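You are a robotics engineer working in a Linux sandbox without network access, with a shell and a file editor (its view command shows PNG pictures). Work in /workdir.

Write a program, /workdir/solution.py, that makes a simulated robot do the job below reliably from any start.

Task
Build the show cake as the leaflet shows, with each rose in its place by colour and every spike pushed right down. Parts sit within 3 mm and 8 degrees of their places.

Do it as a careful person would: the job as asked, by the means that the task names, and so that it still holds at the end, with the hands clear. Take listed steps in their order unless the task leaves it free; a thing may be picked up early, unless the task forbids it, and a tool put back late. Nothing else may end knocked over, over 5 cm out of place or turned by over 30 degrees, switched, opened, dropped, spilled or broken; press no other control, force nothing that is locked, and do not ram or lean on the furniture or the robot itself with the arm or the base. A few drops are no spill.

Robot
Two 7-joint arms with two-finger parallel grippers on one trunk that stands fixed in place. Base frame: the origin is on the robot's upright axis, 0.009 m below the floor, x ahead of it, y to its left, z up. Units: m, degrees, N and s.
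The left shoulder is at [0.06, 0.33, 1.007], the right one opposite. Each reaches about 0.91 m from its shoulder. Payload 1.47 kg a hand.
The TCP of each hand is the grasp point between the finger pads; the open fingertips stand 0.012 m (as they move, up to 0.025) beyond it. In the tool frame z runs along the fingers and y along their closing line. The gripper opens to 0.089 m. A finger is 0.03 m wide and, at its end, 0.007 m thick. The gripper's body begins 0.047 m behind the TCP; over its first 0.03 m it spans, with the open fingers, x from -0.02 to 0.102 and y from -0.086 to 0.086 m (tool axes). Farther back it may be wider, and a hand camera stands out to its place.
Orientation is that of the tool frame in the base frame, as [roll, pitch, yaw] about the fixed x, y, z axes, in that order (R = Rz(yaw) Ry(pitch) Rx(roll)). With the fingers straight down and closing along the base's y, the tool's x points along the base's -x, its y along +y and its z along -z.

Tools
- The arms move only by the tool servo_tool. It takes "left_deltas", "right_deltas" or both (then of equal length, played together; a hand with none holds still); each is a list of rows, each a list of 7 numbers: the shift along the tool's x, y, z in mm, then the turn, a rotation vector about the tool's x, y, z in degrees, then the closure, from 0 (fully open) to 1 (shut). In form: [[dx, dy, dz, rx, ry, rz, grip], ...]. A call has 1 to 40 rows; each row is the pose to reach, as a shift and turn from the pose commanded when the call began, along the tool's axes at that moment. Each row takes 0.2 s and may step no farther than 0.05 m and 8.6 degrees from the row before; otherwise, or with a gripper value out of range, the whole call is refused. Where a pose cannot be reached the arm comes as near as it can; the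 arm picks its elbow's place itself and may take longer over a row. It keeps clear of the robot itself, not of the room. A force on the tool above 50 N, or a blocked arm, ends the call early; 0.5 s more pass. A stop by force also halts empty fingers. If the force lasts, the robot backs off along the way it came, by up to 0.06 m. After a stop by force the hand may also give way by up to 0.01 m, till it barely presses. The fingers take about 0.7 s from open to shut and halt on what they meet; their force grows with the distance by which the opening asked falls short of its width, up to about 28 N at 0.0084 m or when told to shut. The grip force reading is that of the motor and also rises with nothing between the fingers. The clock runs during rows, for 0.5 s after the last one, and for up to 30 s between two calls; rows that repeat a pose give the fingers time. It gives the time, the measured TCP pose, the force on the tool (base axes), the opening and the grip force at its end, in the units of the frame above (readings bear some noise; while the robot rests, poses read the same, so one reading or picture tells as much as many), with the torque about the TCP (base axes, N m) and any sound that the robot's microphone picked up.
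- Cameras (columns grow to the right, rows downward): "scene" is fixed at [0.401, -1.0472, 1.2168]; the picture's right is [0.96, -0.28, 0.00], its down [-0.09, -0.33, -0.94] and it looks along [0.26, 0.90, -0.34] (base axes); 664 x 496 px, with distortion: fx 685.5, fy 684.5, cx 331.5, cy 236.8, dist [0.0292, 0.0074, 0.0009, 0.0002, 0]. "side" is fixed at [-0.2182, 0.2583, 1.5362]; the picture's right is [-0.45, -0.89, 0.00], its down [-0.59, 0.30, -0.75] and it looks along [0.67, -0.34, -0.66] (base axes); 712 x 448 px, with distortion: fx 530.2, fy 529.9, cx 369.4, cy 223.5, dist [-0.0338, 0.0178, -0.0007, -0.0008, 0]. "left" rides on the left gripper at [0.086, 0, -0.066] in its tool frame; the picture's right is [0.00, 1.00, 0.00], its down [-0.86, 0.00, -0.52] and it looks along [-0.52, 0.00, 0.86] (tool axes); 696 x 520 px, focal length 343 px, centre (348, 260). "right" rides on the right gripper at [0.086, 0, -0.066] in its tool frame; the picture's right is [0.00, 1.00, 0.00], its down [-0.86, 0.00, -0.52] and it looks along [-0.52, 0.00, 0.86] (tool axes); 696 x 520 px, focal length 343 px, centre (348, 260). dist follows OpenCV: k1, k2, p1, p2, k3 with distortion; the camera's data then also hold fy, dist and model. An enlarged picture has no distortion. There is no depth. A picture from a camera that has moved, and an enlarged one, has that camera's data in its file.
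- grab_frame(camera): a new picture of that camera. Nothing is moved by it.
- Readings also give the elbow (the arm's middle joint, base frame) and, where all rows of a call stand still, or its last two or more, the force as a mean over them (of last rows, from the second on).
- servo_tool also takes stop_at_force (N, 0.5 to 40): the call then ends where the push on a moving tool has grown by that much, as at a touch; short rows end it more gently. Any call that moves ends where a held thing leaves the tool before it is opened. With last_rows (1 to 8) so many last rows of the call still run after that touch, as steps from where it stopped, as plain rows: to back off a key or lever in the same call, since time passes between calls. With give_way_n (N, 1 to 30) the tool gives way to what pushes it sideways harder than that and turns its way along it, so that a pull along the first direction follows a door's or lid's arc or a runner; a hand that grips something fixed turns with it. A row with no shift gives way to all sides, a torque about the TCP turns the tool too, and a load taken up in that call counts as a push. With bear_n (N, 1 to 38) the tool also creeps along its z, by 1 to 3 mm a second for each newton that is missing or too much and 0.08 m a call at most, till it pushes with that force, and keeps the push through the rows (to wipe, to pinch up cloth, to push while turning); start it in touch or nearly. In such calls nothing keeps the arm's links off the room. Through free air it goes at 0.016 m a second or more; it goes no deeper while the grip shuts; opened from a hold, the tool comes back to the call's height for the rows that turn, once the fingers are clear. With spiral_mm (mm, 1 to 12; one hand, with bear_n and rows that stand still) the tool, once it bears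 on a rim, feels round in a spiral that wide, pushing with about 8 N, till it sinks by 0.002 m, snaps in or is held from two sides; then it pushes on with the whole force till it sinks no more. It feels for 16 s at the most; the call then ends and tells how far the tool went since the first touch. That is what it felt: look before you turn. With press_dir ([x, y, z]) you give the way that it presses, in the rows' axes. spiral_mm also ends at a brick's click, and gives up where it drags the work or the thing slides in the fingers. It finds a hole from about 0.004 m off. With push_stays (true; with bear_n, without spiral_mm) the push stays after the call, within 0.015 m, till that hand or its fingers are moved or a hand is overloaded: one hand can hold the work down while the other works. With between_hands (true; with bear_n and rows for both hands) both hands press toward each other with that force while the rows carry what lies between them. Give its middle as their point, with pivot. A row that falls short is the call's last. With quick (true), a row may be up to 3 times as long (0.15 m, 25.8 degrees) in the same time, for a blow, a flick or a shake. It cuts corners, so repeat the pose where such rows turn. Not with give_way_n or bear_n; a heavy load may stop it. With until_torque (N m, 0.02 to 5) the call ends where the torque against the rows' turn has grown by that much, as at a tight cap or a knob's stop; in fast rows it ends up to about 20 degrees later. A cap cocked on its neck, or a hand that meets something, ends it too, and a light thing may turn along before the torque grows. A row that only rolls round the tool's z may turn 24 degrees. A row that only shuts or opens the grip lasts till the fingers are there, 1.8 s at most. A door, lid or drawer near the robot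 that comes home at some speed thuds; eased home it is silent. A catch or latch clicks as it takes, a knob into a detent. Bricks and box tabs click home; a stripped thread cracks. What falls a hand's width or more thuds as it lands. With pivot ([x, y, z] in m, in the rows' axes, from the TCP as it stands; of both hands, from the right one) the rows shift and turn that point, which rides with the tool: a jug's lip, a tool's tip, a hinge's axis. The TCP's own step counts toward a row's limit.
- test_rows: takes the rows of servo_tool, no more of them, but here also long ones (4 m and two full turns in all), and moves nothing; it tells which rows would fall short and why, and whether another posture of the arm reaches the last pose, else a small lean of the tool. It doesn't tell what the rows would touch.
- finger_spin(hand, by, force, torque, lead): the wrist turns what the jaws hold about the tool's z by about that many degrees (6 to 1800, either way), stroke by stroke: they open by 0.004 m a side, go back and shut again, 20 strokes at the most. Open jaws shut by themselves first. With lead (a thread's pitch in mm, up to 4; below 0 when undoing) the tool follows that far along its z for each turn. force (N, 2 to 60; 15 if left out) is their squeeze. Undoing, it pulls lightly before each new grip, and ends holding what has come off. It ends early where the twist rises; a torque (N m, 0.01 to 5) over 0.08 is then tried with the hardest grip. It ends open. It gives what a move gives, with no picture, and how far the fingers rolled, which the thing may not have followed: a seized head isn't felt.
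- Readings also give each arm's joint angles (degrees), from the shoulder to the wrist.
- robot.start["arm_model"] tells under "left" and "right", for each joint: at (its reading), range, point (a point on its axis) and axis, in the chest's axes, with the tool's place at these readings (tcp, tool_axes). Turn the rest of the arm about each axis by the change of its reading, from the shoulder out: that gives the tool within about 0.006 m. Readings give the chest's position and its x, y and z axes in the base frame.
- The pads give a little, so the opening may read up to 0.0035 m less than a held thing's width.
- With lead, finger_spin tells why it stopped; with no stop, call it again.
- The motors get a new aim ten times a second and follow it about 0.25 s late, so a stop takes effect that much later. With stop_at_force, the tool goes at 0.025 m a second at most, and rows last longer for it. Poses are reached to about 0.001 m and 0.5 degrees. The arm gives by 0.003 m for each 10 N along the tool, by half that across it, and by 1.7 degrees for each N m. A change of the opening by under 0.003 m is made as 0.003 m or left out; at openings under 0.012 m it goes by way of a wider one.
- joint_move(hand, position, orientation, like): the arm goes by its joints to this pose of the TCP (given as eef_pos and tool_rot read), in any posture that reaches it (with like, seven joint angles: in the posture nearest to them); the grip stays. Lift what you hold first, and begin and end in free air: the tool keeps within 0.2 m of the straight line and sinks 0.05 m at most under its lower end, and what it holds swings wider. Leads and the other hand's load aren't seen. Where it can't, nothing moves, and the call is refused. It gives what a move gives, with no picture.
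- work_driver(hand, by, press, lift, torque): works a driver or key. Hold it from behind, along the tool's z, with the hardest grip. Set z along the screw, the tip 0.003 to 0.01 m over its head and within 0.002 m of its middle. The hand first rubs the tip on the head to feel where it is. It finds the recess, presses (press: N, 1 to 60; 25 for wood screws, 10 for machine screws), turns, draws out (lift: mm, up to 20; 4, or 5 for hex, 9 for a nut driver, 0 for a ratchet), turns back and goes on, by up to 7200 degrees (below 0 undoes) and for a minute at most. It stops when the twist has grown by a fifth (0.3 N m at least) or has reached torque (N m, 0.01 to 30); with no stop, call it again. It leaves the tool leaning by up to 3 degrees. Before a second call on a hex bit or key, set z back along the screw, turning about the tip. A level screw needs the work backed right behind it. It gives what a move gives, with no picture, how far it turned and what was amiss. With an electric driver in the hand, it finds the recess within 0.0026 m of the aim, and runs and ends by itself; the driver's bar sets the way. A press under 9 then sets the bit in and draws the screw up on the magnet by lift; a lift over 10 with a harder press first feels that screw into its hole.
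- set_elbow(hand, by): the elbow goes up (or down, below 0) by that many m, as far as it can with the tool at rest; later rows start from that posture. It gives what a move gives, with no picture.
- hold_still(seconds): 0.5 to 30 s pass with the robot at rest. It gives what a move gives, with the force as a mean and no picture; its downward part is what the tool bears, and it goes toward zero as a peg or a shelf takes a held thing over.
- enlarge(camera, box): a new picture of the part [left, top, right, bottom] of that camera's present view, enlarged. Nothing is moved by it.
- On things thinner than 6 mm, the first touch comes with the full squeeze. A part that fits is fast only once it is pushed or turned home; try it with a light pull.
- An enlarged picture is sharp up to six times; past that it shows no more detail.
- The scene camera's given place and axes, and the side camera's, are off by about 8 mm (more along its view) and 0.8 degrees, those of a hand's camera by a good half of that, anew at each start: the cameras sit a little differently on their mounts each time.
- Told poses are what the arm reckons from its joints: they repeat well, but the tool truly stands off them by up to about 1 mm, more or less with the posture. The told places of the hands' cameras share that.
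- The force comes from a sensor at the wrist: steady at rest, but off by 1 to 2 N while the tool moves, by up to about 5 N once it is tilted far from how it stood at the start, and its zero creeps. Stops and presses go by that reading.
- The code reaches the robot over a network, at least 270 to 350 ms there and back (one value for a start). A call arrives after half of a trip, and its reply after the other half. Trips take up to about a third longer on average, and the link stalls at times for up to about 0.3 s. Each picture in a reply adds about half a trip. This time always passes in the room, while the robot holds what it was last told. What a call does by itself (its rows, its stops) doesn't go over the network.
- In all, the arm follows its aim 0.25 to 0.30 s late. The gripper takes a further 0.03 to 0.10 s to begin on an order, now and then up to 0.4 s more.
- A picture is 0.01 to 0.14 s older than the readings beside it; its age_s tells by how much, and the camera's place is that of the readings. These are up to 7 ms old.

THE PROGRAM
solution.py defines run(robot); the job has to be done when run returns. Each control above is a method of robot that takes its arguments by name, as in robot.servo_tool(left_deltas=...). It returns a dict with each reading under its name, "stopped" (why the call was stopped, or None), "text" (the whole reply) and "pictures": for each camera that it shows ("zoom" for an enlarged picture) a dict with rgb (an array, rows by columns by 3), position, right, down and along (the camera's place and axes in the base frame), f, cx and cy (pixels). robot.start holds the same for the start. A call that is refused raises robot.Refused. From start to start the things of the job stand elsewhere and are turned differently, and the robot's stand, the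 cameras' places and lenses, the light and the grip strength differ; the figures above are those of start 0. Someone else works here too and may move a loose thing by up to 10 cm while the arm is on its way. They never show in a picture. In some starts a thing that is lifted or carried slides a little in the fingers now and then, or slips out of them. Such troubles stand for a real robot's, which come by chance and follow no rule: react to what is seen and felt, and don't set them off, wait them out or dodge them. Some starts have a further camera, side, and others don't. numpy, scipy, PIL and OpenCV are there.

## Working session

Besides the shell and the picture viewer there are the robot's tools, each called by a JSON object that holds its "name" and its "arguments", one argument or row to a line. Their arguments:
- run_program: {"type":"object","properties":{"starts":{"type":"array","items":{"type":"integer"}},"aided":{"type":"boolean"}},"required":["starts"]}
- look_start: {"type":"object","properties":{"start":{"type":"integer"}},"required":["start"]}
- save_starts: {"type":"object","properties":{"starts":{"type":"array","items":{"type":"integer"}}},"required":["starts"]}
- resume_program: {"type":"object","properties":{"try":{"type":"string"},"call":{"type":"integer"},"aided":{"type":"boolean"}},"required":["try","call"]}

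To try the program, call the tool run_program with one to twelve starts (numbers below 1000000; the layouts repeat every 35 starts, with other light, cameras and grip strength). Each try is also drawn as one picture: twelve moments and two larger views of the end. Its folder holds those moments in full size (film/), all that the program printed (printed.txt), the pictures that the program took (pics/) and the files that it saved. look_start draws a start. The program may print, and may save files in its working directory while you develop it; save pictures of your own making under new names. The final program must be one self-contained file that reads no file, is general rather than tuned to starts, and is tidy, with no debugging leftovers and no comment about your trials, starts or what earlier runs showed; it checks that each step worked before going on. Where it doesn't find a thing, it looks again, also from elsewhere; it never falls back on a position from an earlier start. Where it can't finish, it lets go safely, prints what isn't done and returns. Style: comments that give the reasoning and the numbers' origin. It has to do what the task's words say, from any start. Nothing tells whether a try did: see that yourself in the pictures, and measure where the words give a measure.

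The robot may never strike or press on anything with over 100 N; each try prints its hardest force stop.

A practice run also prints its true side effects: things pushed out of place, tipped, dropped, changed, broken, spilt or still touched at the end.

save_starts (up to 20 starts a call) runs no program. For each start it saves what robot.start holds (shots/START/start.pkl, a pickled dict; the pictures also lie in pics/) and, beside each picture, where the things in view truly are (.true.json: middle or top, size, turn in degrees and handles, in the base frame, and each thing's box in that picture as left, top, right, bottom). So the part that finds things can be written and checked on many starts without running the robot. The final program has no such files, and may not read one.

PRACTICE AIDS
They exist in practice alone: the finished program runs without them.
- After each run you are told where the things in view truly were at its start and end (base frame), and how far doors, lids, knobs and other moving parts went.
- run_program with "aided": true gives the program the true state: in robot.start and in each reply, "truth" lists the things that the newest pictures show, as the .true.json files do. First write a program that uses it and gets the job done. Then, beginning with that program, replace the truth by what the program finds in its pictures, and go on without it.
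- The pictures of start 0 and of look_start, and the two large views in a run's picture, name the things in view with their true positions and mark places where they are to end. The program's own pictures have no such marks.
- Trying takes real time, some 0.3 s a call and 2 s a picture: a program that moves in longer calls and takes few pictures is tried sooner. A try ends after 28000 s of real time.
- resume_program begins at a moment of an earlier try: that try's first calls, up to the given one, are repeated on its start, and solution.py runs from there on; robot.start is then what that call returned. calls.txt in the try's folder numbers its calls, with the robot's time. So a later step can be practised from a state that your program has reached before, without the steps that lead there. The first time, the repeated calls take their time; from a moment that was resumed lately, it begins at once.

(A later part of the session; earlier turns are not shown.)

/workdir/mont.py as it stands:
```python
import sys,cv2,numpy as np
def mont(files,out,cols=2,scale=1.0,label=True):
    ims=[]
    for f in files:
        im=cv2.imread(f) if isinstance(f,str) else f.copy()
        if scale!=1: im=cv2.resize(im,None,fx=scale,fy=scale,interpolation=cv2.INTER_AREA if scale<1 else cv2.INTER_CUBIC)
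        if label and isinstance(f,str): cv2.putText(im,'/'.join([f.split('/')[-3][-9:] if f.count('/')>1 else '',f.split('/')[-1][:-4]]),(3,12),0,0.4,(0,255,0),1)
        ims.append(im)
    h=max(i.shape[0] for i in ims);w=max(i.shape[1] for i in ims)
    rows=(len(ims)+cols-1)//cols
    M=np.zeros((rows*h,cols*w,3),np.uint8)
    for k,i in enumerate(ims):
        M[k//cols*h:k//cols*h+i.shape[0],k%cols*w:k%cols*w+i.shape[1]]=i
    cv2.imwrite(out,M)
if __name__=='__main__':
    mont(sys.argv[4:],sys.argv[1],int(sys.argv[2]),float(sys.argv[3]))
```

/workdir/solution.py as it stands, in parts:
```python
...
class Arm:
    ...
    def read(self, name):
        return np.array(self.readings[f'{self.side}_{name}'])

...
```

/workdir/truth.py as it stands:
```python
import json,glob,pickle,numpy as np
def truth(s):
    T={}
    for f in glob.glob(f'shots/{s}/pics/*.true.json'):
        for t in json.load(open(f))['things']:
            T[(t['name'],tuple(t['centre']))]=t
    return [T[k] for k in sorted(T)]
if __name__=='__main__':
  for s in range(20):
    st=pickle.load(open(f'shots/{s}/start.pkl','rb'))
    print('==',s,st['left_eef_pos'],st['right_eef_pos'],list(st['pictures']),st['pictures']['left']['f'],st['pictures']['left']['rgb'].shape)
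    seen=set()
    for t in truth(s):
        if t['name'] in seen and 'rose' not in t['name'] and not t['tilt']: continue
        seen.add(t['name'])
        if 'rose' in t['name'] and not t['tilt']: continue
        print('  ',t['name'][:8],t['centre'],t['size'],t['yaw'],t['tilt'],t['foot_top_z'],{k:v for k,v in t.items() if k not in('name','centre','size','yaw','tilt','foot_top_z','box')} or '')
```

```bash
cd /workdir && cat src/i_job.py exp/dbg.py dev.py rep.py
```

```text
# --------------------------------------------------------------------- job

TOUCH = 4  # N: over the force sensor's noise, under the 7 N that dent the cake


def straightened(part):
    """The part upright if it is nearly so, or else with its x axis level if it is round."""
    kind, axis = part.shape, part.pose[:3, 2]
    if np.radians(part.tilt) * kind.radius < 5 * MM:
        core = kind.core.middle * UP
        return part.posed(level(np.r_[part.at(core) - part.size * core, heading(part.pose[:3, 0])]))
    if kind.period:
        return part
    return part.posed(level(np.r_[part.pose[:3, 3], heading(axis) + 90]) @ turn('x', part.tilt))


def fault(part, home):
    """What is wrong with a part that should be at home, by about half the task's tolerance."""
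    core, period = part.shape.core.middle * UP, part.shape.period
    off = part.at(core) - home.at(core)
    if off[2] > 1.3 * MM + part.shape.core.rough / 2:
        return f'stands {off[2] / MM:.1f} mm proud'
    if norm(off[:2]) > 2.6 * MM or part.tilt > 6:
        return 'stands askew'
    if period and abs(wrap(heading(part.pose[:3, 0]) - heading(home.pose[:3, 0]), period)) > 5:
        return 'is turned'
    return None


def face(arm, sights, blockers, taken, tilt):
    """Bring the camera to where it sees those points, and from another side than the views taken."""
    target = sights.mean(0)
    ways = grid(np.arange(0, 360, 15), (20, 35, 50, 62, 72))
    rays = np.array([direction(*way) for way in ways])
    costs = ((ways[:, 1] - tilt) / 25) ** 2
    costs += [6 * hidden(sights, target + 0.3 * ray, blockers, 2 * MM).mean() for ray in rays]
    for view in taken:
        costs += 3 * (rays @ unit(view.eye - target)) ** 4
    reachable = np.flatnonzero(norm(target + 0.3 * rays - arm.chain.shoulder) < 0.85)
    best = reachable[np.argsort(costs[reachable])[:50]]
    arm.aim(target, rays[best], costs[best], (0.22, 0.29, 0.38))


class Job:
    def __init__(self, robot):
        self.table, readings = Table(), dict(robot.start)
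        self.arms = [Arm(robot, side, readings, self.table.obstacles) for side in ('left', 'right')]
        self.left, self.right = self.arms
        self.left.other, self.right.other = self.right, self.left
        self.surveys = 0
        self.misses = collections.Counter()  # how often a part did not end right, by place

    # Finding things.

    def find_large_tier(self):
        top = 0.82  # a cake on a table of the usual height; calibration finds the true one
        for x, y in itertools.product((0.52, 0.63, 0.4), (-0.08, 0.1, -0.28, 0.3)):
            arm = self.left if y > 0.15 else self.right
            arm.other.park()
            arm.aim(np.array([x, y, top]), [direction(180, tilt) for tilt in (10, 30)], [0, 1], (0.36, 0.45))
            tier = spot_large_tier(arm.picture(), top)
            if tier:
                return tier
        raise Setback('the large tier is nowhere to be seen')

    def get_bearings(self):
        """Step 1: the large tier stands ready. Its holes calibrate both hand cameras."""
        tier = self.find_large_tier()
        # The parts are at most 0.12 m high; behind the tier stands the leaflet.
        behind = Piece(None, grid((110, 600), (-900, 900), (0, 310)))
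        self.table.unseen = [floor_at(tier.pose[2, 3] + 0.125), Thing(Shape([behind]), frame(tier.pose[:3, 3]))]
        sightings = []
        for arm in (self.right, self.left):
            arm.other.park()
            sightings += sight_holes(arm, tier)
        self.table.cake = calibrate(self.arms, sightings, tier)

    def survey(self):
        """Look over the whole table, each time from other sides."""
        # Where to look, from the large tier (m), and from which azimuth and tilt.
        stations = {
            self.left: [(0.03, 0.03, 100, 20), (0.15, 0.22, 150, 20), (0.13, 0.42, 190, 30), (0.03, 0.35, 110, 25),
                        (-0.1, 0.4, 180, 10), (0.03, 0.33, 200, 30), (-0.12, 0.2, 180, 5)],
            self.right: [(0.05, 0, 250, 15), (0.2, -0.22, 190, 30), (-0.15, -0.22, 180, 5), (-0.03, -0.35, 130, 25),
                         (-0.15, -0.46, 200, 10), (0.2, -0.4, 170, 30), (-0.03, -0.35, 270, 25), (0.06, -0.48, 100, 10)]}
        views = []
        for arm in self.arms:
            arm.other.park()
            for x, y, azimuth, tilt in stations[arm]:
                target = self.table.cake.pose[:3, 3] + (x, y, 0.03)
                ray = direction(azimuth + 70 * self.surveys, tilt)
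                rays = [unit(ray + k * unit(arm.chain.shoulder - target)) for k in (0, 0.3, 0.8, 2)]
                try:
                    arm.aim(target, rays, range(len(rays)), (0.42, 0.5))
                except Setback:
                    continue
                views.append(arm.picture())
        self.surveys += 1
        trace_dump('survey', views=views, cake=self.table.cake, seated=list(self.table.seated.values()), places=[p.name for p in self.table.seated])
        self.table.update(views)
        trace_fit('survey', views, self.table.things(), self.table.things())

    def inspect(self, part):
        """Measure a loose part from near, just before it is taken."""
        table, kind = self.table, part.shape
        arm = min(self.arms, key=lambda arm: norm(arm.chain.shoulder - part.middle))
        arm.other.park()
        others, views = table.things(part), []
        for enough in (None, 0.55, 0.45, 0.38):
            face(arm, part.at(kind.corners[::9]), others, views, 45)
            views.append(arm.close_up(part.middle, kind.radius + 0.025))
            if not enough:
                continue
            fits = [refined(part, views, others, kind.blur),
                    searched(kind, part.size, part.at(kind.core.middle * UP), views, others, table.height, kind.rests)]
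            seen = max(fits, key=lambda fit: worth(fit, views, others))
            share = agreement([seen], views, others)[0]
            trace_fit('inspect', views, [seen], others, (seen.middle - part.middle) / MM, part.tilt, seen.tilt)
            if share > enough:
                part.pose = straightened(seen).pose
                if kind in (PINK_ROSE, RED_ROSE):
                    part.shape = rose_kind(seen, views)
                return
            if share < 0.3:
                break
        table.loose.remove(part)
        table.phantoms.append(part)
        raise Surprise(f'the {kind.name} is not where it was seen')

    def anchored(self, view, place, part):
        """Shift the view's camera so that the cake is just where it is thought to be.

        The arms' readings are off by a millimetre or so, more than a hole allows. After this
        shift a part is measured against the cake itself, whichever hand's camera looks.
        """
        whole = [self.table.cake, *self.table.seated.values()]
        anchors = [thing for thing in whole if thing.shape is (PILLAR if place is TIER_PLACE else place.tier)]
        if part.foot < self.table.mouth(place)[2]:  # its own hole is filled
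            anchors += [thing for thing in whole if thing.shape is place.kind]
        others = [part, *self.table.things(*anchors)]
        about = frame(self.table.mouth(place), view.pose[:3, :3])
        view.shift = -best_move(anchors, [view], others, about, [4 * MM, 4 * MM, 0, 0, 0, 0], 3 * MM, 0)[:3, 3]
        share, length = agreement(anchors, [view], others, 0.7 * MM, 0)
        trace('   anchor', view.arm.side, view.shift / MM, share, round(length))
        return share > 0.5 and length > 14

    def watch(self, arm, place, part, sights, radius):
        """Two anchored pictures of a part at its place, from well apart, by either hand."""
        views, clear, lost = [], [], 0
        blockers = [part, arm.hand(), *self.table.things()]
        middle = (part.middle + sights.mean(0)) / 2
        for eyes, move in [(arm, False), (arm.other, False)] + [(arm.other, True)] * 4:
            if move:
                face(eyes, sights, blockers, views, 58)
            else:
                outlook = eyes.outlook()
                if (not outlook.shows(middle, 40) or norm(outlook.eye - middle) > 0.42
                        or hidden(sights, outlook.eye, [eyes.hand(), *blockers]).mean() > 0.3
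                        or any(angle(outlook.eye - middle, view.eye - middle) < 40 for view in clear)):
                    continue
            views.append(eyes.close_up(middle, radius))
            if self.anchored(views[-1], place, part):
                clear.append(views[-1])
            else:
                trace_fit('lost', views[-1:], [self.table.tier(place), part], self.table.things())
                lost += move
            if len(clear) == 2:
                return clear
            if lost == 2:
                break
        raise Surprise('the cake is not where it was seen')

    # Moving things.

    def pick(self, plan, part):
        arm, rise = plan.arm, headroom(part)
        arm.other.park()
        arm.set_opening(plan.opening)
        arm.travel_to_any([plan.posture])
        # A last look: it may have been moved while the hand was on its way.
        views, others = [arm.close_up(part.middle, part.shape.radius + 0.015)], self.table.things(part)
        move = best_move([part], views, others, frame(part.middle), [3 * MM, 3 * MM, 0, 0, 0, 0], 3 * MM)
        part.pose = move @ part.pose
        share, length = agreement([part], views, others)
        trace_fit('last', views, [part], others, move[:3, 3] / MM)
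        if share < 0.3 and length > 20 or norm(move[:3, 3]) > 6 * MM:
            raise Surprise(f'the {part.shape.name} has been moved')
        tool = move @ plan.tool
        try:
            stopped = (arm.slide_to(shifted(tool, 0.8 * rise * UP), 5 * MM, stop_at_force=TOUCH)['stopped']
                       or arm.slide_to(tool, 3 * MM, stop_at_force=TOUCH)['stopped'])
            if stopped:
                if arm.pose[2, 3] > tool[2, 3] + 3 * MM:
                    raise Surprise(f'the fingers met something over the {part.shape.name}')
                arm.slide(MM * UP)
            arm.set_opening(0, rows=4)
            if not 0.6 * plan.grasp.width < arm.opening < plan.grasp.width + 5 * MM:
                arm.set_opening(plan.opening)
                raise Surprise(f'the fingers missed the {part.shape.name}')
            self.table.loose.remove(part)
            arm.held, arm.held_width = part.posed(inverse(arm.pose) @ part.pose), arm.opening
        finally:
            arm.slide((tool[2, 3] + rise - arm.pose[2, 3]) * UP, 6 * MM)

    def carry(self, arm, goals):
        """Bring what the arm holds over the best of the goals, and tell which."""
        tools = goals.poses @ inverse(arm.held.pose)
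        if not len(tools):
            raise Setback('there is no room on the table')
        obstacles = near(self.table.obstacles(), tools[:, :3, 3])
        costs, postures = reach(arm, tools, arm.opening + RELEASE, obstacles, headroom(arm.held))
        costs += goals.costs + 0.1 * np.abs(postures - arm.joints).max(1)
        order = [i for i in np.argsort(costs) if costs[i] < np.inf]
        arm.other.park()
        return goals.poses[order[arm.travel_to_any(postures[order])]]

    def let_go(self, arm):
        part, arm.held = arm.carried, None
        arm.set_opening(max(arm.opening + RELEASE, 14 * MM), rows=3)
        arm.slide(headroom(part) * UP, 6 * MM)
        return part

    def lay_down(self, arm, goals):
        goal = self.carry(arm, goals) @ inverse(arm.held.pose)
        arm.slide_to(goal, 2 * MM, stop_at_force=TOUCH)
        self.table.loose.append(self.let_go(arm))

    def line_up(self, arm, place):
        """See how the part sits in the fingers. Gives the tool pose that puts its tip on its hole."""
        part, kind, mouth = arm.carried, place.kind, self.table.mouth(place)
        if place is TIER_PLACE:
            sights = np.r_[part.at(CANDLE_HOLES), self.table.cake.at(ring(0.04, range(0, 360, 90), LARGE_TOP + 0.02))]
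        else:
            sights = np.r_[mouth + ring(5 * MM, range(0, 360, 60)), part.at(ring(4 * MM, range(0, 360, 60), -MM))]
        views = self.watch(arm, place, part, sights, 1.1 * kind.radius + 0.015)
        # Flat pads let it shift between them and turn about their closing line, but little else.
        jaws, axis = arm.pose[:3, 1], part.pose[:3, 2]
        across = unit(np.cross(jaws, axis))
        grip = part.at(kind.grips[0][0] * MM * UP)
        about = frame(grip, np.c_[across, jaws, np.cross(across, jaws)])
        part.pose = about @ inverse(frame(grip, np.c_[across, np.cross(axis, across), axis])) @ part.pose
        doubt, others = [8 * MM, 3 * MM, 8 * MM, 0.5, 10, 4 * bool(kind.period)], self.table.things()
        fits = [part.posed(best_move([part], views, others, about, doubt, blur) @ part.pose)
                for blur in (2 * MM, 4 * MM, 8 * MM)]
        seen = max(fits, key=lambda fit: worth(fit, views, others))
        trace_fit('held', views, [seen], others, (seen.pose - arm.carried.pose)[:3, 3] / MM, seen.tilt)
        if agreement([seen], views, others)[0] < 0.35:
            raise Setback(f'the {kind.name} cannot be made out in the fingers')
        arm.held.pose = inverse(arm.pose) @ seen.pose
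        yaw = heading((inverse(along(mouth, seen.pose[:3, 2])) @ seen.pose)[:3, 0])
        if kind.period:
            yaw -= wrap(yaw - heading(self.table.cake.pose[:3, 0]), kind.period)
        return level(np.r_[mouth, yaw]) @ inverse(arm.held.pose)

    def insert(self, arm, place, goals):
        """Push the held part's spike down its hole and let go."""
        home = self.table.home(place)
        spike, goal = home.size * place.kind.spike, None
        for _ in range(6):
            if goal is None:
                goal = self.carry(arm, goals)
                short = goal[2, 3] - home.pose[2, 3]
                tool = shifted(goal, (spike - short) * UP) @ inverse(arm.held.pose)
            arm.slide_to(shifted(tool, HOVER * UP), 4 * MM, stop_at_force=TOUCH)
            before, tool = tool, self.line_up(arm, place)
            if norm((tool - before)[:3, 3]) > 5 * MM or angle(tool[:3, 2], before[:3, 2]) > 8:
                goal = None  # it sits much otherwise than planned: the fingers' room needs a new check
                continue
            # The joints have some slack: two short steps take it up in the way of the push.
            for height in (5 * MM, 2.5 * MM):
                arm.slide_to(shifted(tool, height * UP), 2 * MM, stop_at_force=TOUCH)
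            trace('   above', (arm.pose - tool)[:3, 3] / MM)
            full = spike - short if short > MM else spike + MM
            push = min(TOUCH * 1.7 ** self.misses[place], 20)  # firmer if it has stuck before
            arm.slide_to(shifted(tool, -full * UP), MM, stop_at_force=push)
            depth = tool[2, 3] - arm.pose[2, 3]
            trace('   depth', depth / MM, 'of', full / MM, (arm.pose - tool)[:2, 3] / MM, arm.read('ft_force'))
            if depth > 6 * MM:  # deep enough to stand by itself
                return self.let_go(arm)
        raise Setback(f'{place.name} does not go in')

    def check(self, arm, place):
        """Look whether the part ended at its place. If not, it counts as loose again."""
        home, others = self.table.home(place), self.table.things()
        sights = home.at(place.kind.corners[:, 2].max() * UP + ring(0.012, range(0, 360, 60), 2 * MM))
        views = self.watch(arm, place, home, sights, max(0.075, 2 * place.kind.radius) * 1.1)
        seen = refined(home, views, others, 3 * MM, lean=3 if place.kind.radius > 0.03 else 0.5)
        trace_fit('check', views, [seen], others, (seen.middle - home.middle) / MM, seen.tilt, unlevel(inverse(home.pose) @ seen.pose)[3])
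        if agreement([seen], views, others)[0] < 0.33:
            raise Surprise(f'{place.name} is not in its place')
        if fault(seen, home):
            self.misses[place] += 1
            self.table.loose.append(seen)
            raise Setback(f'{place.name} {fault(seen, home)}')
        self.table.seated[place] = straightened(seen) if place is TIER_PLACE else home

    def add_a_part(self, places):
        """Fill one of the open places of a step, or at least bring a part nearer to that."""
        table = self.table
        parts = [part for part in table.loose if part.shape in {place.kind for place in places}]
        if not parts:
            table.phantoms.clear()
            raise Surprise(f'the part for {places[0].name} is nowhere to be seen')

        def awkwardness(part):
            on_cake = norm((part.middle - table.cake.middle)[:2]) < 0.13
            room = clearance(table.things(part), part.at(part.shape.core.middle * UP)[None], 0)
            return part.tilt / 1000 - min(room, 0.035) - on_cake + 0.01 * norm(part.middle - table.cake.middle)

        for part in sorted(parts, key=awkwardness):
            self.inspect(part)
            # The hole that it stands in, if any; else the farthest, which near parts would hide.
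            suited = [place for place in places if place.kind is part.shape]
            suited.sort(key=lambda place: (not part.overlaps(table.home(place)), -norm(table.mouth(place))))
            for place in suited:
                for strict in (True, False)[not self.misses[place]:]:
                    goals = seat_goals(table.home(place), strict)
                    plan = plan_transfer(self.arms, part, goals, table.obstacles(part))
                    trace_plan(place.name, plan, part)
                    if plan:
                        self.pick(plan, part)
                        self.insert(plan.arm, place, goals)
                        return self.check(plan.arm, place)
            # No one grasp will do, as for a rose on its head: lay it down better first.
            builder = min(self.arms, key=lambda arm: norm(arm.chain.shoulder - table.cake.middle))
            goals = rest_goals(table, part, builder.chain.shoulder)
            plan = suited and plan_transfer(self.arms, part, goals, table.obstacles(part))
            trace_plan('relay', plan, part)
            if plan:
                self.pick(plan, part)
                return self.lay_down(plan.arm, goals)
        raise Surprise(f'no hand can take the part for {places[0].name}')

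    def empty_hands(self):
        for arm in self.arms:
            if arm.held:
                self.lay_down(arm, rest_goals(self.table, arm.carried, arm.chain.shoulder))

    def build(self):
        """Work through the steps. After a setback, go on from whatever the cameras then show."""
        stale, failures = True, 0
        for step in STEPS:
            while places := [place for place in step if place not in self.table.seated]:
                if failures > 10:
                    return
                try:
                    self.empty_hands()
                    if not self.table.cake:
                        self.get_bearings()
                    if stale:
                        self.survey()
                        stale = False
                    self.add_a_part(places)
                except Setback as setback:
                    print(f'Setback: {setback}.')
                    trace('SETBACK', setback)
                    stale |= isinstance(setback, Surprise)
                failures = 0 if any(place in self.table.seated for place in places) else failures + 1


def run(robot):
    job = Job(robot)
    job.build()
    for tidy in (job.empty_hands, job.left.park, job.right.park):
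        try:
            tidy()
        except Setback as setback:
            print(f'Setback: {setback}.')
    undone = [place.name for place in PLACES if place not in job.table.seated]
    print('Not done: ' + ', '.join(undone) if undone else 'The cake is built.')


import pickle, time
np.set_printoptions(precision=3,suppress=True,linewidth=250)
LOG=None;COUNT=[0];T0=time.time()
def fmt(x):
    if isinstance(x,(float,np.floating)): return '%.2f'%x
    if isinstance(x,np.ndarray): return '['+' '.join(('%.3f' if abs(x).max()<1.3 and len(x)==3 and x[2]>.65 and x[0]>.15 else '%.1f')%v for v in x.ravel())+']'
    if isinstance(x,tuple): return '('+' '.join(map(fmt,x))+')'
    return str(x)
def trace(*a):
    global LOG
    if LOG is None: LOG=open('log.txt','w')
    print(*map(fmt,a),file=LOG,flush=True)
def trace_call(arm,name,args,reply):
    COUNT[0]+=1
    if name in('enlarge','grab_frame'): return
    trace('      #%d'%COUNT[0],'t%d/%d'%(arm.readings['time'],time.time()-T0),arm.side[0],name[:5],arm.pose[:3,3],'lean%d'%angle(arm.pose[:3,2],-UP),'w%.1f'%(arm.opening/MM),arm.read('ft_force'),('STOP '+reply['stopped'][:70]) if reply['stopped'] else '')
def trace_plan(name,p,part):
    if not p: return trace('plan',name,'NONE',part.middle,part.tilt)
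    g=inverse(p.grasp.pose)
    trace('plan',name,p.arm.side,part.middle,'tilt%d'%part.tilt,'cost',p.cost,'beta%d'%np.degrees(np.arctan2(g[0,2],-g[2,2])),'lean%d'%angle(p.tool[:3,2],-UP),'open',p.opening/MM)
def plain(x):
    if isinstance(x,View):
        return ('VIEW',dict(rgb=cv2.imencode('.png',x.rgb,[cv2.IMWRITE_PNG_COMPRESSION,1])[1],f=x.f,centre=x.centre,told=x.told,pose=x.pose,lens=x.lens,icing=x.arm.icing,side=x.arm.side,hands=[(round(2*abs(h.shape.pieces[0].corners[:,1]).min()/MM),h.pose) for h in x.hands]))
    if isinstance(x,Thing): return ('THING',x.shape.name if isinstance(x.shape,Kind) else [p.corners for p in x.shape.pieces],x.pose,x.size)
    if isinstance(x,dict):return {k:plain(v) for k,v in x.items()}
    if isinstance(x,(list,tuple)):return [plain(v) for v in x]
    return x
def trace_dump(name,**k): pickle.dump(plain(k),open('d%03d_%s.pkl'%(COUNT[0],name),'wb'))
def overlay(v,things,others=()):
    im=np.ascontiguousarray(v.rgb[...,::-1])
    for t in things:
        if not isinstance(t.shape,Kind):
            for p in t.shape.pieces: cv2.polylines(im,[cv2.convexHull(np.clip(v.project(t.at(p.corners)),-9e3,9e3).astype(np.int32))],1,(255,0,0))
            continue
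        for p in v.project(Outline(v,[t],[x for x in others if x is not t]).points): cv2.circle(im,tuple(map(int,(p*16).round())),14 if v.lens=='wide' else 28,(0,255,0),-1,cv2.LINE_AA,4)
    return im
def trace_fit(name,views,things,others,*more):
    if name!='survey':
        trace(name,'@%d'%COUNT[0],things[-1].shape.name,*[(lambda a:'%s:%.2f/%d'%(v.arm.side[0],*a))(agreement(things[:1],[v],[o for o in others if o is not things[0]])) for v in views],*more)
        trace_dump(name,views=views,things=things,others=others)
    for i,v in enumerate(views): cv2.imwrite('o%03d_%s%d.jpg'%(COUNT[0],name,i),overlay(v,things,others))
import glob,os,sys,json,types
for _f in sorted(glob.glob('/workdir/src/[a-z]_*.py')): exec(compile(open(_f).read(),_f,'exec'))
exec(open('/workdir/exp/dbg.py').read())
from mont import mont
from truth import truth
def trace(*a): print(*[round(float(x),4) if isinstance(x,(float,np.floating)) else x for x in a])
class FakeArm:
    def __init__(s,err=None): s.mount_error=np.eye(4) if err is None else err; s.icing={'wide':np.array([150.,162,165]),'zoom':np.array([150.,162,165])}
KINDS={k.name:k for k in (PINK_ROSE,RED_ROSE,YELLOW_ROSE,PILLAR,CANDLE,HEART,SMALL_TIER,LARGE_TIER,BLOCK,RACK)}
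def unplain(x):
    if isinstance(x,tuple) and x and x[0]=='VIEW':
        d=dict(x[1]);v=View.__new__(View);pose=d.pop('pose');v.__dict__.update(d);v.rgb=cv2.imdecode(v.rgb,1)
        v.extent=np.array(v.rgb.shape[1::-1]);v.shift=np.zeros(3);v.arm=FakeArm(inverse(v.told)@pose)
        if 'icing' in d: v.arm.icing=d['icing'];v.hands=[Thing(hand_shape(o),p) for o,p in d['hands']]
        else: v.lens='zoom' if 'side' not in d and v.f>500 else 'wide';v.hands=[Thing(hand_shape(round(v.opening/MM)),v.tool)]
        return v
    if isinstance(x,tuple) and x and x[0]=='THING': return Thing(KINDS[x[1]] if isinstance(x[1],str) else Shape([Piece(None,c/MM) for c in x[1]]),x[2],x[3])
    if isinstance(x,dict):return {k:unplain(v) for k,v in x.items()}
    if isinstance(x,list):return [unplain(v) for v in x]
    return x
def data(d,f='data'):
    D=unplain(pickle.load(open(f'{d}/{f}.pkl','rb')))
    if isinstance(D,dict) and 'err' in D:
        ic=apply(D['pose'],ring(.04,range(0,360,20),.087*D['s']))
        for side in('left','right'):
            for lens,V in(('zoom',D['cal'][side]),('wide',[v for v in D['survey'] if v.side==side])):
                c=np.median(np.concatenate([sample(v.rgb,v.project(ic))[v.shows(ic)&~hidden(ic,v.eye,v.hands)] for v in V]),0)
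                for v in V: v.lens=lens;v.arm.icing[lens]=c
    return D
def bgr(v): return np.ascontiguousarray(v.rgb[...,::-1])
def draw(v,things,others=(),scale=1,im=None,col=(0,255,0)):
    if im is None: im=cv2.resize(bgr(v),None,fx=scale,fy=scale,interpolation=cv2.INTER_CUBIC)
    for t in things:
        if not any(p.colour for p in t.shape.pieces):
            for p in t.shape.pieces: cv2.polylines(im,[cv2.convexHull(np.clip(v.project(t.at(p.corners))*scale,-9e3,9e3).astype(np.int32))],1,(255,0,0))
            continue
        o=Outline(v,[t],[x for x in others if x is not t])
        for p in (v.project(o.points)+.5)*scale-.5: cv2.circle(im,tuple((p*16).round().astype(int)),14,col,-1,cv2.LINE_AA,4)
    return im
def true_things(n,s):
    out=[];T=truth(n%35);tb=[t for t in T if 'large' in t['name']][0]['foot_top_z'][0]
    for t in T:
        k=[k for nm,k in KINDS.items() if all(w in t['name'] for w in nm.split())][0]
        th=Thing(k,level([*t['centre'],t['yaw']])@frame(-s*k.middle),s);th.true=t;out.append(th)
    return out
class FakeRobot:
    class Refused(Exception): pass
def arms_for(n,table):
    r=FakeRobot();r.start=pickle.load(open(f'/workdir/shots/{n%35}/start.pkl','rb'));rd=dict(r.start)
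    L,R=Arm(r,'left',rd,table.obstacles),Arm(r,'right',rd,table.obstacles);L.other,R.other=R,L
    return L,R
def gdesc(p,part):
    if not p: return 'NONE'
    g=p.grasp.pose;return '%s %.1f b%d lean%d'%(p.arm.side[0],p.cost,round(angle(g[:3,2],-UP)),angle(p.tool[:3,2],-UP))
def rep(f,a,b,cnt=1):
    s=open(f).read(); assert s.count(a)>=1,('missing',a[:60]); assert cnt!=1 or s.count(a)==1,('many',a[:60]); open(f,'w').write(s.replace(a,b))
def between(f,a,b,new):
    s=open(f).read(); i=s.index(a); j=s.index(b,i+1) if b else len(s); open(f,'w').write(s[:i]+new+s[j:])
```

```bash
cd /workdir && cat > build.sh <<'E'
cat src/[a-z]_*.py exp/dbg.py > solution.py; python3 -c "import ast;ast.parse(open('solution.py').read())"; d=old/b$(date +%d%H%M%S); mkdir -p $d; cp src/*.py $d; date
E
ls runs; ls runs/009_start0 | grep -v '^o[0-9]' | tr '\n' ' '; grep -v '^      #\|^   spot\|^   redness' runs/009_start0/log.txt | cut -c1-220 | head -120
```

```text
002_start0
003_start0
004_start0
005_start0
005_start15
006_start12
007_start47
008_start1
008_start11
008_start13
008_start17
008_start18
008_start19
008_start2
008_start3
008_start4
008_start6
008_start8
008_start9
009_start0
009_start4
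calls.txt d069_survey.pkl d073_inspect.pkl d076_last.pkl d087_held.pkl d094_check.pkl d101_inspect.pkl d104_last.pkl d115_held.pkl d122_check.pkl d127_inspect.pkl d130_last.pkl d141_held.pkl d148_check.pkl d153_inspect.pkl d157_last.pkl d168_held.pkl d175_check.pkl d207_survey.pkl d211_inspect.pkl d214_last.pkl d225_held.pkl d232_check.pkl d237_inspect.pkl d240_last.pkl d256_held.pkl d263_check.pkl d270_inspect.pkl d272_inspect.pkl d275_last.pkl d289_held.pkl d296_check.pkl d305_inspect.pkl d310_last.pkl d324_held.pkl d331_check.pkl d338_inspect.pkl d341_last.pkl film film.png log.txt pics printed.txt solution.py calibration [553.7 6.6 738.8] [-75.2 1.0] 0.32 142 [0.7 -0.3 -0.7 0.5 0.2 0.8] [-0.8 -0.2 0.5 -0.2 -0.9 -1.5]
cake 0.84
found small tier 1 (s [0.415 0.264 0.787] 0 0.65)
found block 1 (b [0.643 -0.314 0.755] 0 0.58)
found rack 1 (r [0.631 0.319 0.755] 0 0.54)
found pillar 4 (p [0.698 0.243 0.793] 0 0.88) (p [0.597 0.357 0.795] 0 0.86) (p [0.631 0.319 0.794] 0 0.84) (p [0.665 0.281 0.793] 0 0.82)
found heart 1 (h [0.561 -0.382 0.784] 99 0.35)
found candle 4 (c [0.689 -0.273 0.797] 2 0.69) (c [0.703 -0.322 0.797] 2 0.67) (c [0.674 -0.225 0.798] 2 0.66) (c [0.718 -0.369 0.797] 2 0.64)
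found red rose 4 (r [0.476 -0.255 0.760] 3 0.83) (r [0.699 -0.424 0.759] 5 0.80) (p [0.590 -0.330 0.774] 4 0.66) (p [0.636 -0.284 0.774] 12 0.64)
found yellow rose 1
inspect @73 red rose r:0.65/137 r:0.71/135 [0.0 -0.2 -0.6] 3.18 1.32
plan rose 4 (red rose) right [0.477 -0.255 0.759] tilt0 cost 0.52 beta0 lean0 open 40.73
last @76 red rose r:0.62/123 [-0.6 0.3 -0.0]
   anchor right [0.2 0.2 0.1] 0.97 116
   anchor left [-0.2 0.3 -0.3] 0.88 40
held @87 red rose r:0.62/135 l:0.74/84 [0.2 0.1 -0.2] 0.49
   above [-0.2 0.0 2.8]
   depth 20.11 of 21.15 [0.1 -0.2] [-0.7 -0.3 2.4]
   anchor right [-0.0 0.3 0.2] 0.94 197
   anchor left [-0.3 0.3 -0.1] 0.94 107
check @94 red rose r:0.69/115 l:0.72/111 [0.5 0.5 -0.5] 0.07 -0.00
inspect @101 red rose r:0.67/131 r:0.54/127 [-2.2 -0.2 0.5] 4.72 1.22
plan rose 2 (red rose) right [0.696 -0.424 0.760] tilt0 cost 0.77 beta0 lean0 open 40.73
last @104 red rose r:0.59/124 [0.8 -1.0 0.0]
   anchor right [0.2 0.2 -0.0] 0.87 95
   anchor left [0.1 0.1 -0.3] 0.93 84
held @115 red rose r:0.67/136 l:0.75/84 [-0.1 0.7 -1.0] 0.47
   above [0.6 0.7 2.6]
   depth 16.01 of 16.15 [0.2 0.5] [-0.2 -0.2 0.2]
   anchor right [0.5 0.3 -0.1] 0.85 88
   anchor left [0.1 0.1 -0.2] 0.95 118
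check @122 red rose r:0.70/115 l:0.74/109 [-0.4 0.4 -0.8] 0.07 0.00
inspect @127 pink rose r:0.59/115 r:0.54/116 [-2.4 -0.4 -1.3] 4.22 1.10
plan rose 5 (pink rose) right [0.587 -0.330 0.773] tilt0 cost 0.60 beta0 lean0 open 40.73
last @130 pink rose r:0.55/117 [0.2 -0.4 0.0]
   anchor right [0.1 0.2 0.2] 0.93 51
   anchor left [-1.4 0.3 -0.2] 0.72 23
held @141 pink rose r:0.61/134 l:0.68/128 [-0.6 0.6 -1.0] 1.61
   above [-0.6 -0.3 2.0]
   depth 20.33 of 21.15 [-0.1 -0.1] [-0.6 0.5 0.9]
   anchor right [-0.6 0.5 0.2] 0.88 115
   anchor left [-1.7 0.4 -0.4] 0.88 44
check @148 pink rose r:0.70/116 l:0.66/112 [0.2 0.2 -0.3] 0.01 0.00
inspect @153 pink rose r:0.59/117 r:0.56/116 [-3.8 0.9 -1.2] 12.02 4.05
plan rose 1 (pink rose) right [0.632 -0.284 0.773] tilt0 cost 0.60 beta0 lean0 open 40.73
last @157 pink rose r:0.56/115 [0.7 -0.7 0.0]
   anchor right [-0.3 0.3 0.2] 0.78 50
   anchor left [-0.3 0.1 -0.6] 0.95 63
held @168 pink rose r:0.64/135 l:0.70/107 [-0.3 0.6 -0.2] 0.40
   above [0.5 -0.3 2.4]
   depth 20.15 of 21.15 [0.2 0.1] [-0.2 0.1 2.1]
   anchor right [-0.1 0.5 0.2] 0.80 66
   anchor left [-0.5 -0.1 -0.5] 0.97 164
check @175 pink rose r:0.71/115 l:0.68/116 [-0.7 0.6 0.3] 0.00 0.00
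SETBACK the part for rose 3 (yellow rose) is nowhere to be seen
cake 0.76
found small tier 1 (s [0.415 0.264 0.788] 1 0.70)
found block 1 (b [0.643 -0.313 0.755] 0 0.68)
found rack 1 (r [0.631 0.319 0.755] 0 0.56)
found pillar 4 (p [0.697 0.243 0.795] 1 0.91) (p [0.664 0.281 0.795] 0 0.90) (p [0.597 0.356 0.795] 0 0.89) (p [0.631 0.318 0.795] 0 0.89)
found heart 1 (h [0.564 0.394 0.789] 3 0.87)
found candle 4 (c [0.674 -0.225 0.797] 1 0.68) (c [0.703 -0.321 0.797] 1 0.65) (c [0.688 -0.273 0.797] 1 0.65) (c [0.718 -0.369 0.797] 3 0.61)
found yellow rose 1 (y [0.560 -0.403 0.759] 4 0.74)
inspect @211 yellow rose r:0.73/133 r:0.64/126 [1.1 -0.3 -1.6] 4.23 5.09
plan rose 3 (yellow rose) right [0.561 -0.405 0.758] tilt0 cost 0.78 beta0 lean0 open 40.73
last @214 yellow rose r:0.57/124 [0.5 1.3 0.0]
   anchor right [-0.2 0.5 0.3] 0.91 58
   anchor left [-0.6 0.4 -1.0] 0.60 29
held @225 yellow rose r:0.69/139 l:0.82/111 [-0.7 -2.6 -0.2] 3.07
   above [0.4 0.1 2.3]
   depth 20.67 of 21.15 [-0.1 -0.4] [-0.4 0.0 1.6]
   anchor right [-0.3 0.1 0.1] 0.95 77
   anchor left [-0.4 0.1 -0.2] 0.94 67
check @232 yellow rose r:0.74/117 l:0.81/103 [-0.1 -0.3 -1.7] 0.07 0.00
inspect @237 pillar l:0.87/159 l:0.82/163 [-0.0 0.7 -0.7] 0.36 0.15
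plan pillar 1 left [0.664 0.282 0.794] tilt0 cost 0.00 beta0 lean0 open 32.67
last @240 pillar l:0.70/133 [0.1 0.1 -0.0]
   anchor right [-0.6 -0.2 -0.3] 0.91 104
   anchor right [-0.2 -0.7 -0.9] 0.86 32
held @256 pillar r:0.80/107 r:0.52/178 [-0.7 -0.0 -0.3] 0.32
   above [0.2 0.5 2.4]
   depth 26.24 of 27.20 [-0.4 -0.4] [0.1 0.4 1.8]
   anchor left [-0.6 -0.5 0.2] 0.93 62
   anchor right [-0.2 -0.4 -1.0] 0.92 77
check @263 pillar l:0.78/131 r:0.50/172 [-0.3 -0.2 0.2] 0.65 0.00
inspect @270 pillar l:0.39/163 l:0.66/161 [-0.2 0.6 -0.5] 0.36 0.86
inspect @272 pillar l:0.38/163 l:0.65/164 l:0.89/162 [-0.2 0.8 -0.4] 0.36 0.40
plan pillar 2 left [0.630 0.319 0.795] tilt0 cost 0.00 beta0 lean0 open 32.67
last @275 pillar l:0.78/133 [-0.1 -0.2 -0.0]
   anchor right [-0.0 -0.5 -0.8] 0.84 28
   anchor right [-0.4 -0.3 -0.0] 0.86 58
held @289 pillar r:0.66/170 r:0.70/130 [-0.2 -0.1 -0.5] 0.34
   above [0.5 0.2 3.0]
   depth 26.30 of 27.20 [-0.0 -0.1] [0.6 0.0 0.5]
   anchor left [-0.4 0.1 0.2] 0.73 312
   anchor right [-0.6 -0.3 0.4] 0.71 265
check @296 pillar l:0.76/135 r:0.73/170 [-0.5 -0.0 0.1] 0.43 -0.00
inspect @305 pillar l:0.89/164 l:0.77/167 [0.2 0.4 -0.3] 0.68 0.27
plan pillar 4 left [0.697 0.244 0.794] tilt0 cost 0.00 beta0 lean0 open 32.67
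last @310 pillar l:0.59/135 [-0.3 -0.2 0.0]
   anchor right [-0.2 -0.2 0.2] 0.90 62
   anchor right [-0.4 0.1 -0.4] 0.91 73
held @324 pillar r:0.66/188 r:0.83/133 [-0.1 0.1 -0.1] 0.18
   above [-0.4 -0.6 1.9]
   depth 26.32 of 27.20 [-0.2 0.0] [0.4 0.1 1.4]
   anchor left [-0.5 0.0 0.3] 0.63 410
   anchor right [-0.1 -0.0 -0.3] 0.64 257
check @331 pillar l:0.73/135 r:0.80/174 [-0.3 0.2 0.2] 0.30 -0.00
inspect @338 pillar l:0.67/163 l:0.66/164 [-0.4 0.3 -0.6] 0.23 0.08
plan pillar 3 left [0.597 0.357 0.794] tilt0 cost 0.00 beta0 lean0 open 32.67
last @341 pillar l:0.82/133 [-0.3 0.2 0.0]
   anchor right [-0.3 -0.3 -0.0] 0.87 31
SETBACK the right arm finds no clear way
SETBACK the left arm finds no clear way
SETBACK the left arm finds no clear way
SETBACK the left arm finds no clear way
SETBACK the left arm finds no clear way
SETBACK the left arm finds no clear way
SETBACK the left arm finds no clear way
SETBACK the left arm finds no clear way
```

```bash
cd /workdir && tail -32 runs/009_start0/log.txt | cut -c1-200; echo; grep -v '^      #\|^   spot\|^   redness\|anchor\|above' runs/009_start4/log.txt | cut -c1-200 | head -100
```

```text
      #333 t634/534 l joint [0.520 -0.051 0.985] lean0 w29.6 [0.6 0.1 -0.4] 
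      #334 t636/535 l joint [0.602 0.288 0.985] lean35 w29.6 [0.8 0.6 0.0] 
      #335 t637/536 l joint [0.602 0.288 0.925] lean35 w29.6 [0.6 0.3 -0.4] 
      #337 t641/539 l joint [0.594 0.416 0.928] lean32 w29.6 [0.1 -0.8 0.3] 
inspect @338 pillar l:0.67/163 l:0.66/164 [-0.4 0.3 -0.6] 0.23 0.08
plan pillar 3 left [0.597 0.357 0.794] tilt0 cost 0.00 beta0 lean0 open 32.67
      #339 t643/541 l servo [0.594 0.416 0.928] lean32 w32.4 [0.2 -0.7 0.5] 
      #340 t646/542 l joint [0.597 0.356 0.883] lean0 w32.4 [0.2 0.1 -0.2] 
last @341 pillar l:0.82/133 [-0.3 0.2 0.0]
      #342 t648/543 l servo [0.596 0.357 0.875] lean0 w32.4 [0.6 0.3 0.0] 
      #343 t651/545 l servo [0.597 0.357 0.837] lean0 w32.4 [0.5 0.2 -0.1] 
      #344 t653/547 l servo [0.597 0.357 0.837] lean0 w21.6 [0.5 0.2 0.0] 
      #345 t656/549 l servo [0.597 0.357 0.884] lean0 w21.6 [0.3 0.3 -0.4] 
      #346 t657/550 l joint [0.596 0.356 0.975] lean0 w21.6 [0.4 -0.1 -0.2] 
      #347 t660/552 l joint [0.497 0.041 0.974] lean0 w21.6 [0.7 0.5 -0.2] 
      #348 t662/553 l joint [0.497 0.039 0.938] lean0 w21.6 [0.5 0.2 0.0] 
      #349 t663/554 l servo [0.497 0.040 0.928] lean0 w21.6 [0.6 0.5 -0.2] 
      #350 t666/556 r joint [0.576 -0.041 1.009] lean31 w38.0 [-0.5 0.0 0.7] 
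   anchor right [-0.3 -0.3 -0.0] 0.87 31
SETBACK the right arm finds no clear way
      #352 t674/568 r joint [0.436 -0.548 1.152] lean10 w38.0 [-0.3 0.4 0.7] 
SETBACK the left arm finds no clear way
SETBACK the left arm finds no clear way
SETBACK the left arm finds no clear way
SETBACK the left arm finds no clear way
SETBACK the left arm finds no clear way
SETBACK the left arm finds no clear way
SETBACK the left arm finds no clear way
SETBACK the left arm finds no clear way
SETBACK the left arm finds no clear way
SETBACK the left arm finds no clear way
      #353 t677/571 l joint [0.438 0.546 1.151] lean9 w21.6 [0.6 0.7 -0.2] 

calibration [531.9 4.9 734.9] [11.4 1.0] 0.42 141 [-1.6 -1.2 0.3 -0.3 0.1 -0.6] [-0.7 -0.3 -0.5 1.4 0.8 0.2]
cake 0.77
found small tier 1 (s [0.499 0.332 0.785] 1 0.70)
found block 1 (b [0.565 -0.295 0.751] 0 0.51)
found rack 1 (r [0.711 0.335 0.751] 0 0.62)
found pillar 4 (p [0.710 0.335 0.791] 0 0.92) (p [0.738 0.239 0.791] 0 0.91) (p [0.696 0.383 0.791] 0 0.90) (p [0.724 0.287 0.791] 0 0.90)
found heart 1 (h [0.534 -0.454 0.743] 53 0.34)
found candle 4 (c [0.622 -0.316 0.794] 2 0.75) (c [0.618 -0.266 0.794] 2 0.72) (c [0.615 -0.217 0.793] 2 0.72) (c [0.626 -0.365 0.794] 3 0.71)
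found red rose 4 (r [0.430 -0.269 0.758] 5 0.78) (r [0.601 -0.524 0.750] 90 0.76) (p [0.435 -0.340 0.758] 1 0.76) (p [0.564 -0.266 0.771] 9 0.66)
found yellow rose 1 (y [0.744 0.264 0.810] 50 0.33)
inspect @74 pink rose r:0.65/137 r:0.69/135 [-0.1 0.0 -2.6] 1.34 2.41
plan rose 5 (pink rose) right [0.435 -0.340 0.755] tilt0 cost 0.54 beta0 lean0 open 40.55
last @77 pink rose r:0.62/121 [-0.4 0.5 0.0]
held @87 pink rose r:0.63/122 l:0.68/85 [0.709 -0.703 0.675] 0.61
   depth 19.66 of 21.03 [0.2 0.1] [1.0 -0.6 2.0]
check @94 pink rose r:0.69/115 l:0.71/107 [-0.4 0.6 0.1] 0.04 0.00
inspect @101 red rose r:0.68/135 r:0.66/136 [-0.4 0.6 -1.4] 4.64 0.84
plan rose 4 (red rose) right [0.430 -0.268 0.756] tilt0 cost 0.54 beta0 lean0 open 40.55
last @104 red rose r:0.67/123 [-0.7 -0.7 -0.0]
held @114 red rose r:0.67/129 l:0.69/106 [0.0 1.0 -0.7] 1.35
   depth 19.54 of 21.03 [-0.1 0.4] [1.3 2.1 1.3]
check @121 red rose r:0.72/115 l:0.69/111 [-0.3 -0.1 -0.2] 0.06 -0.00
inspect @126 pink rose r:0.66/113 r:0.67/113 [-0.7 0.5 -2.7] 9.21 3.68
plan rose 1 (pink rose) right [0.563 -0.266 0.769] tilt0 cost 0.63 beta0 lean0 open 40.55
last @129 pink rose r:0.61/115 [-0.6 0.4 -0.0]
held @140 pink rose r:0.66/131 l:0.68/122 [-0.0 -0.2 -0.3] 0.35
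   depth 20.15 of 21.03 [0.1 -0.0] [0.1 -0.1 0.5]
check @147 pink rose r:0.68/115 l:0.67/115 [-0.3 0.7 0.0] 0.08 -0.00
inspect @152 yellow rose l:0.26/130 l:0.44/96 [-12.1 -2.0 5.6] 49.55 52.29
inspect @154 yellow rose l:0.00/108 l:0.38/141 l:0.18/82 [-34.5 -14.6 27.6] 49.55 70.00
SETBACK the yellow rose is not where it was seen
cake 0.78
found small tier 1 (s [0.500 0.330 0.785] 1 0.74)
found block 1
found rack 1 (r [0.710 0.335 0.751] 0 0.60)
found pillar 4 (p [0.737 0.238 0.791] 0 0.93) (p [0.695 0.382 0.791] 0 0.91) (p [0.709 0.334 0.791] 0 0.91) (p [0.723 0.286 0.791] 0 0.90)
found heart 1 (h [0.682 0.431 0.784] 3 0.85)
found candle 4 (c [0.615 -0.216 0.794] 1 0.71) (c [0.623 -0.316 0.794] 2 0.70) (c [0.626 -0.365 0.794] 1 0.70) (c [0.619 -0.266 0.793] 2 0.69)
found red rose 1 (r [0.602 -0.524 0.750] 88 0.79)
found yellow rose 1 (y [0.528 -0.465 0.757] 3 0.71)
inspect @189 yellow rose r:0.66/135 r:0.68/134 [0.2 -0.4 -1.9] 2.56 2.31
plan rose 3 (yellow rose) right [0.528 -0.466 0.755] tilt0 cost 0.54 beta0 lean0 open 40.55
last @192 yellow rose r:0.52/123 [-0.1 0.7 -0.0]
held @203 yellow rose r:0.81/123 l:0.74/111 [-0.6 0.1 -1.4] 5.06
   depth 14.46 of 21.03 [-0.3 0.5] [-0.2 0.5 1.1]
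check @210 yellow rose r:0.72/117 l:0.78/111 [-1.5 0.7 -0.7] 0.03 -0.00
inspect @215 red rose r:0.71/160 r:0.81/141 [-0.4 0.3 0.5] 88.37 89.69
plan rose 2 (red rose) right [0.601 -0.523 0.750] tilt89 cost 2.59 beta-24 lean65 open 40.55
last @218 red rose r:0.79/147 [0.1 -0.3 -0.0]
SETBACK the fingers met something over the red rose
cake 0.76
found small tier 1 (s [0.500 0.330 0.786] 1 0.75)
found block 1 (b [0.565 -0.294 0.751] 0 0.45)
found rack 1
found pillar 4 (p [0.696 0.382 0.792] 1 0.78) (p [0.840 -0.487 0.777] 161 0.49) (p [0.249 0.410 0.743] 85 0.43) (p [0.508 0.155 0.961] 66 0.36)
found heart 1 (h [0.682 0.430 0.785] 2 0.67)
found candle 4 (c [0.615 -0.216 0.793] 0 0.73) (c [0.623 -0.316 0.793] 0 0.71) (c [0.619 -0.266 0.793] 1 0.70) (c [0.626 -0.365 0.793] 0 0.70)
found red rose 1 (r [0.601 -0.523 0.750] 90 0.76)
inspect @257 red rose r:0.71/160 r:0.80/141 [0.4 -0.5 0.4] 89.75 89.45
plan rose 2 (red rose) right [0.602 -0.524 0.750] tilt89 cost 2.79 beta-48 lean41 open 40.55
last @260 red rose r:0.81/143 [-0.6 0.4 0.0]
held @273 red rose l:0.73/109 l:0.69/112 [-0.1 -0.6 -0.3] 3.33
   depth 12.19 of 12.03 [0.2 0.6] [0.5 -1.4 -0.8]
check @280 red rose r:0.65/71 l:0.72/111 [0.4 0.2 -0.4] 0.03 0.00
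inspect @289 pillar l:0.76/189 l:0.55/188 [-0.1 1.5 -1.8] 0.53 0.61
plan pillar 4 left [0.696 0.383 0.790] tilt0 cost 0.00 beta0 lean0 open 32.54
last @292 pillar l:0.76/141 [0.4 -0.3 -0.0]
held @306 pillar r:0.73/192 r:0.88/106 [-0.7 0.3 0.2] 0.10
   depth 25.87 of 27.04 [0.1 0.0] [-1.1 -0.7 3.0]
check @318 pillar l:0.75/143 r:0.86/152 [0.589 -0.348 0.777] 0.82 0.00
inspect @323 pillar l:0.34/114 l:0.00/202 [31.6 -53.0 -5.7] 65.70 71.83
SETBACK the pillar is not where it was seen
cake 0.67
found small tier 1 (s [0.501 0.331 0.784] 0 0.73)
found block 1 (b [0.759 0.370 0.751] 0 0.37)
found rack 1
found pillar 3 (p [0.738 0.238 0.791] 1 0.79) (p [0.723 0.287 0.792] 2 0.75) (p [0.710 0.335 0.793] 1 0.75)
found heart 1 (h [0.682 0.431 0.785] 0 0.75)
found candle 4 (c [0.618 -0.266 0.793] 1 0.74) (c [0.622 -0.316 0.794] 0 0.71) (c [0.626 -0.365 0.793] 1 0.71) (c [0.615 -0.216 0.793] 1 0.70)
inspect @359 pillar l:0.69/166 l:0.75/130 [-0.0 1.4 -2.5] 1.00 0.47
plan pillar 1 left [0.710 0.336 0.790] tilt0 cost 0.00 beta0 lean0 open 32.54
last @362 pillar l:0.76/135 [-0.2 -0.6 0.0]
held @376 pillar r:0.80/169 r:0.78/133 [-0.1 -0.8 -0.4] 0.40
   depth 26.19 of 27.04 [0.4 -0.2] [-1.5 -1.3 2.9]
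check @383 pillar l:0.77/139 r:0.82/173 [-0.7 0.8 -0.6] 0.60 0.00
inspect @390 pillar l:0.60/187 l:0.76/151 [-0.2 1.3 -1.5] 0.76 0.41
plan pillar 3 left [0.738 0.240 0.790] tilt0 cost 0.05 beta0 lean0 open 32.54
last @393 pillar l:0.80/147 [0.7 0.8 0.0]
SETBACK the right arm finds no clear way
SETBACK the left arm finds no clear way
SETBACK the left arm finds no clear way
SETBACK the left arm finds no clear way
SETBACK the left arm finds no clear way
SETBACK the left arm finds no clear way
SETBACK the left arm finds no clear way
SETBACK the left arm finds no clear way
SETBACK the left arm finds no clear way
SETBACK the left arm finds no clear way
SETBACK the left arm finds no clear way
```

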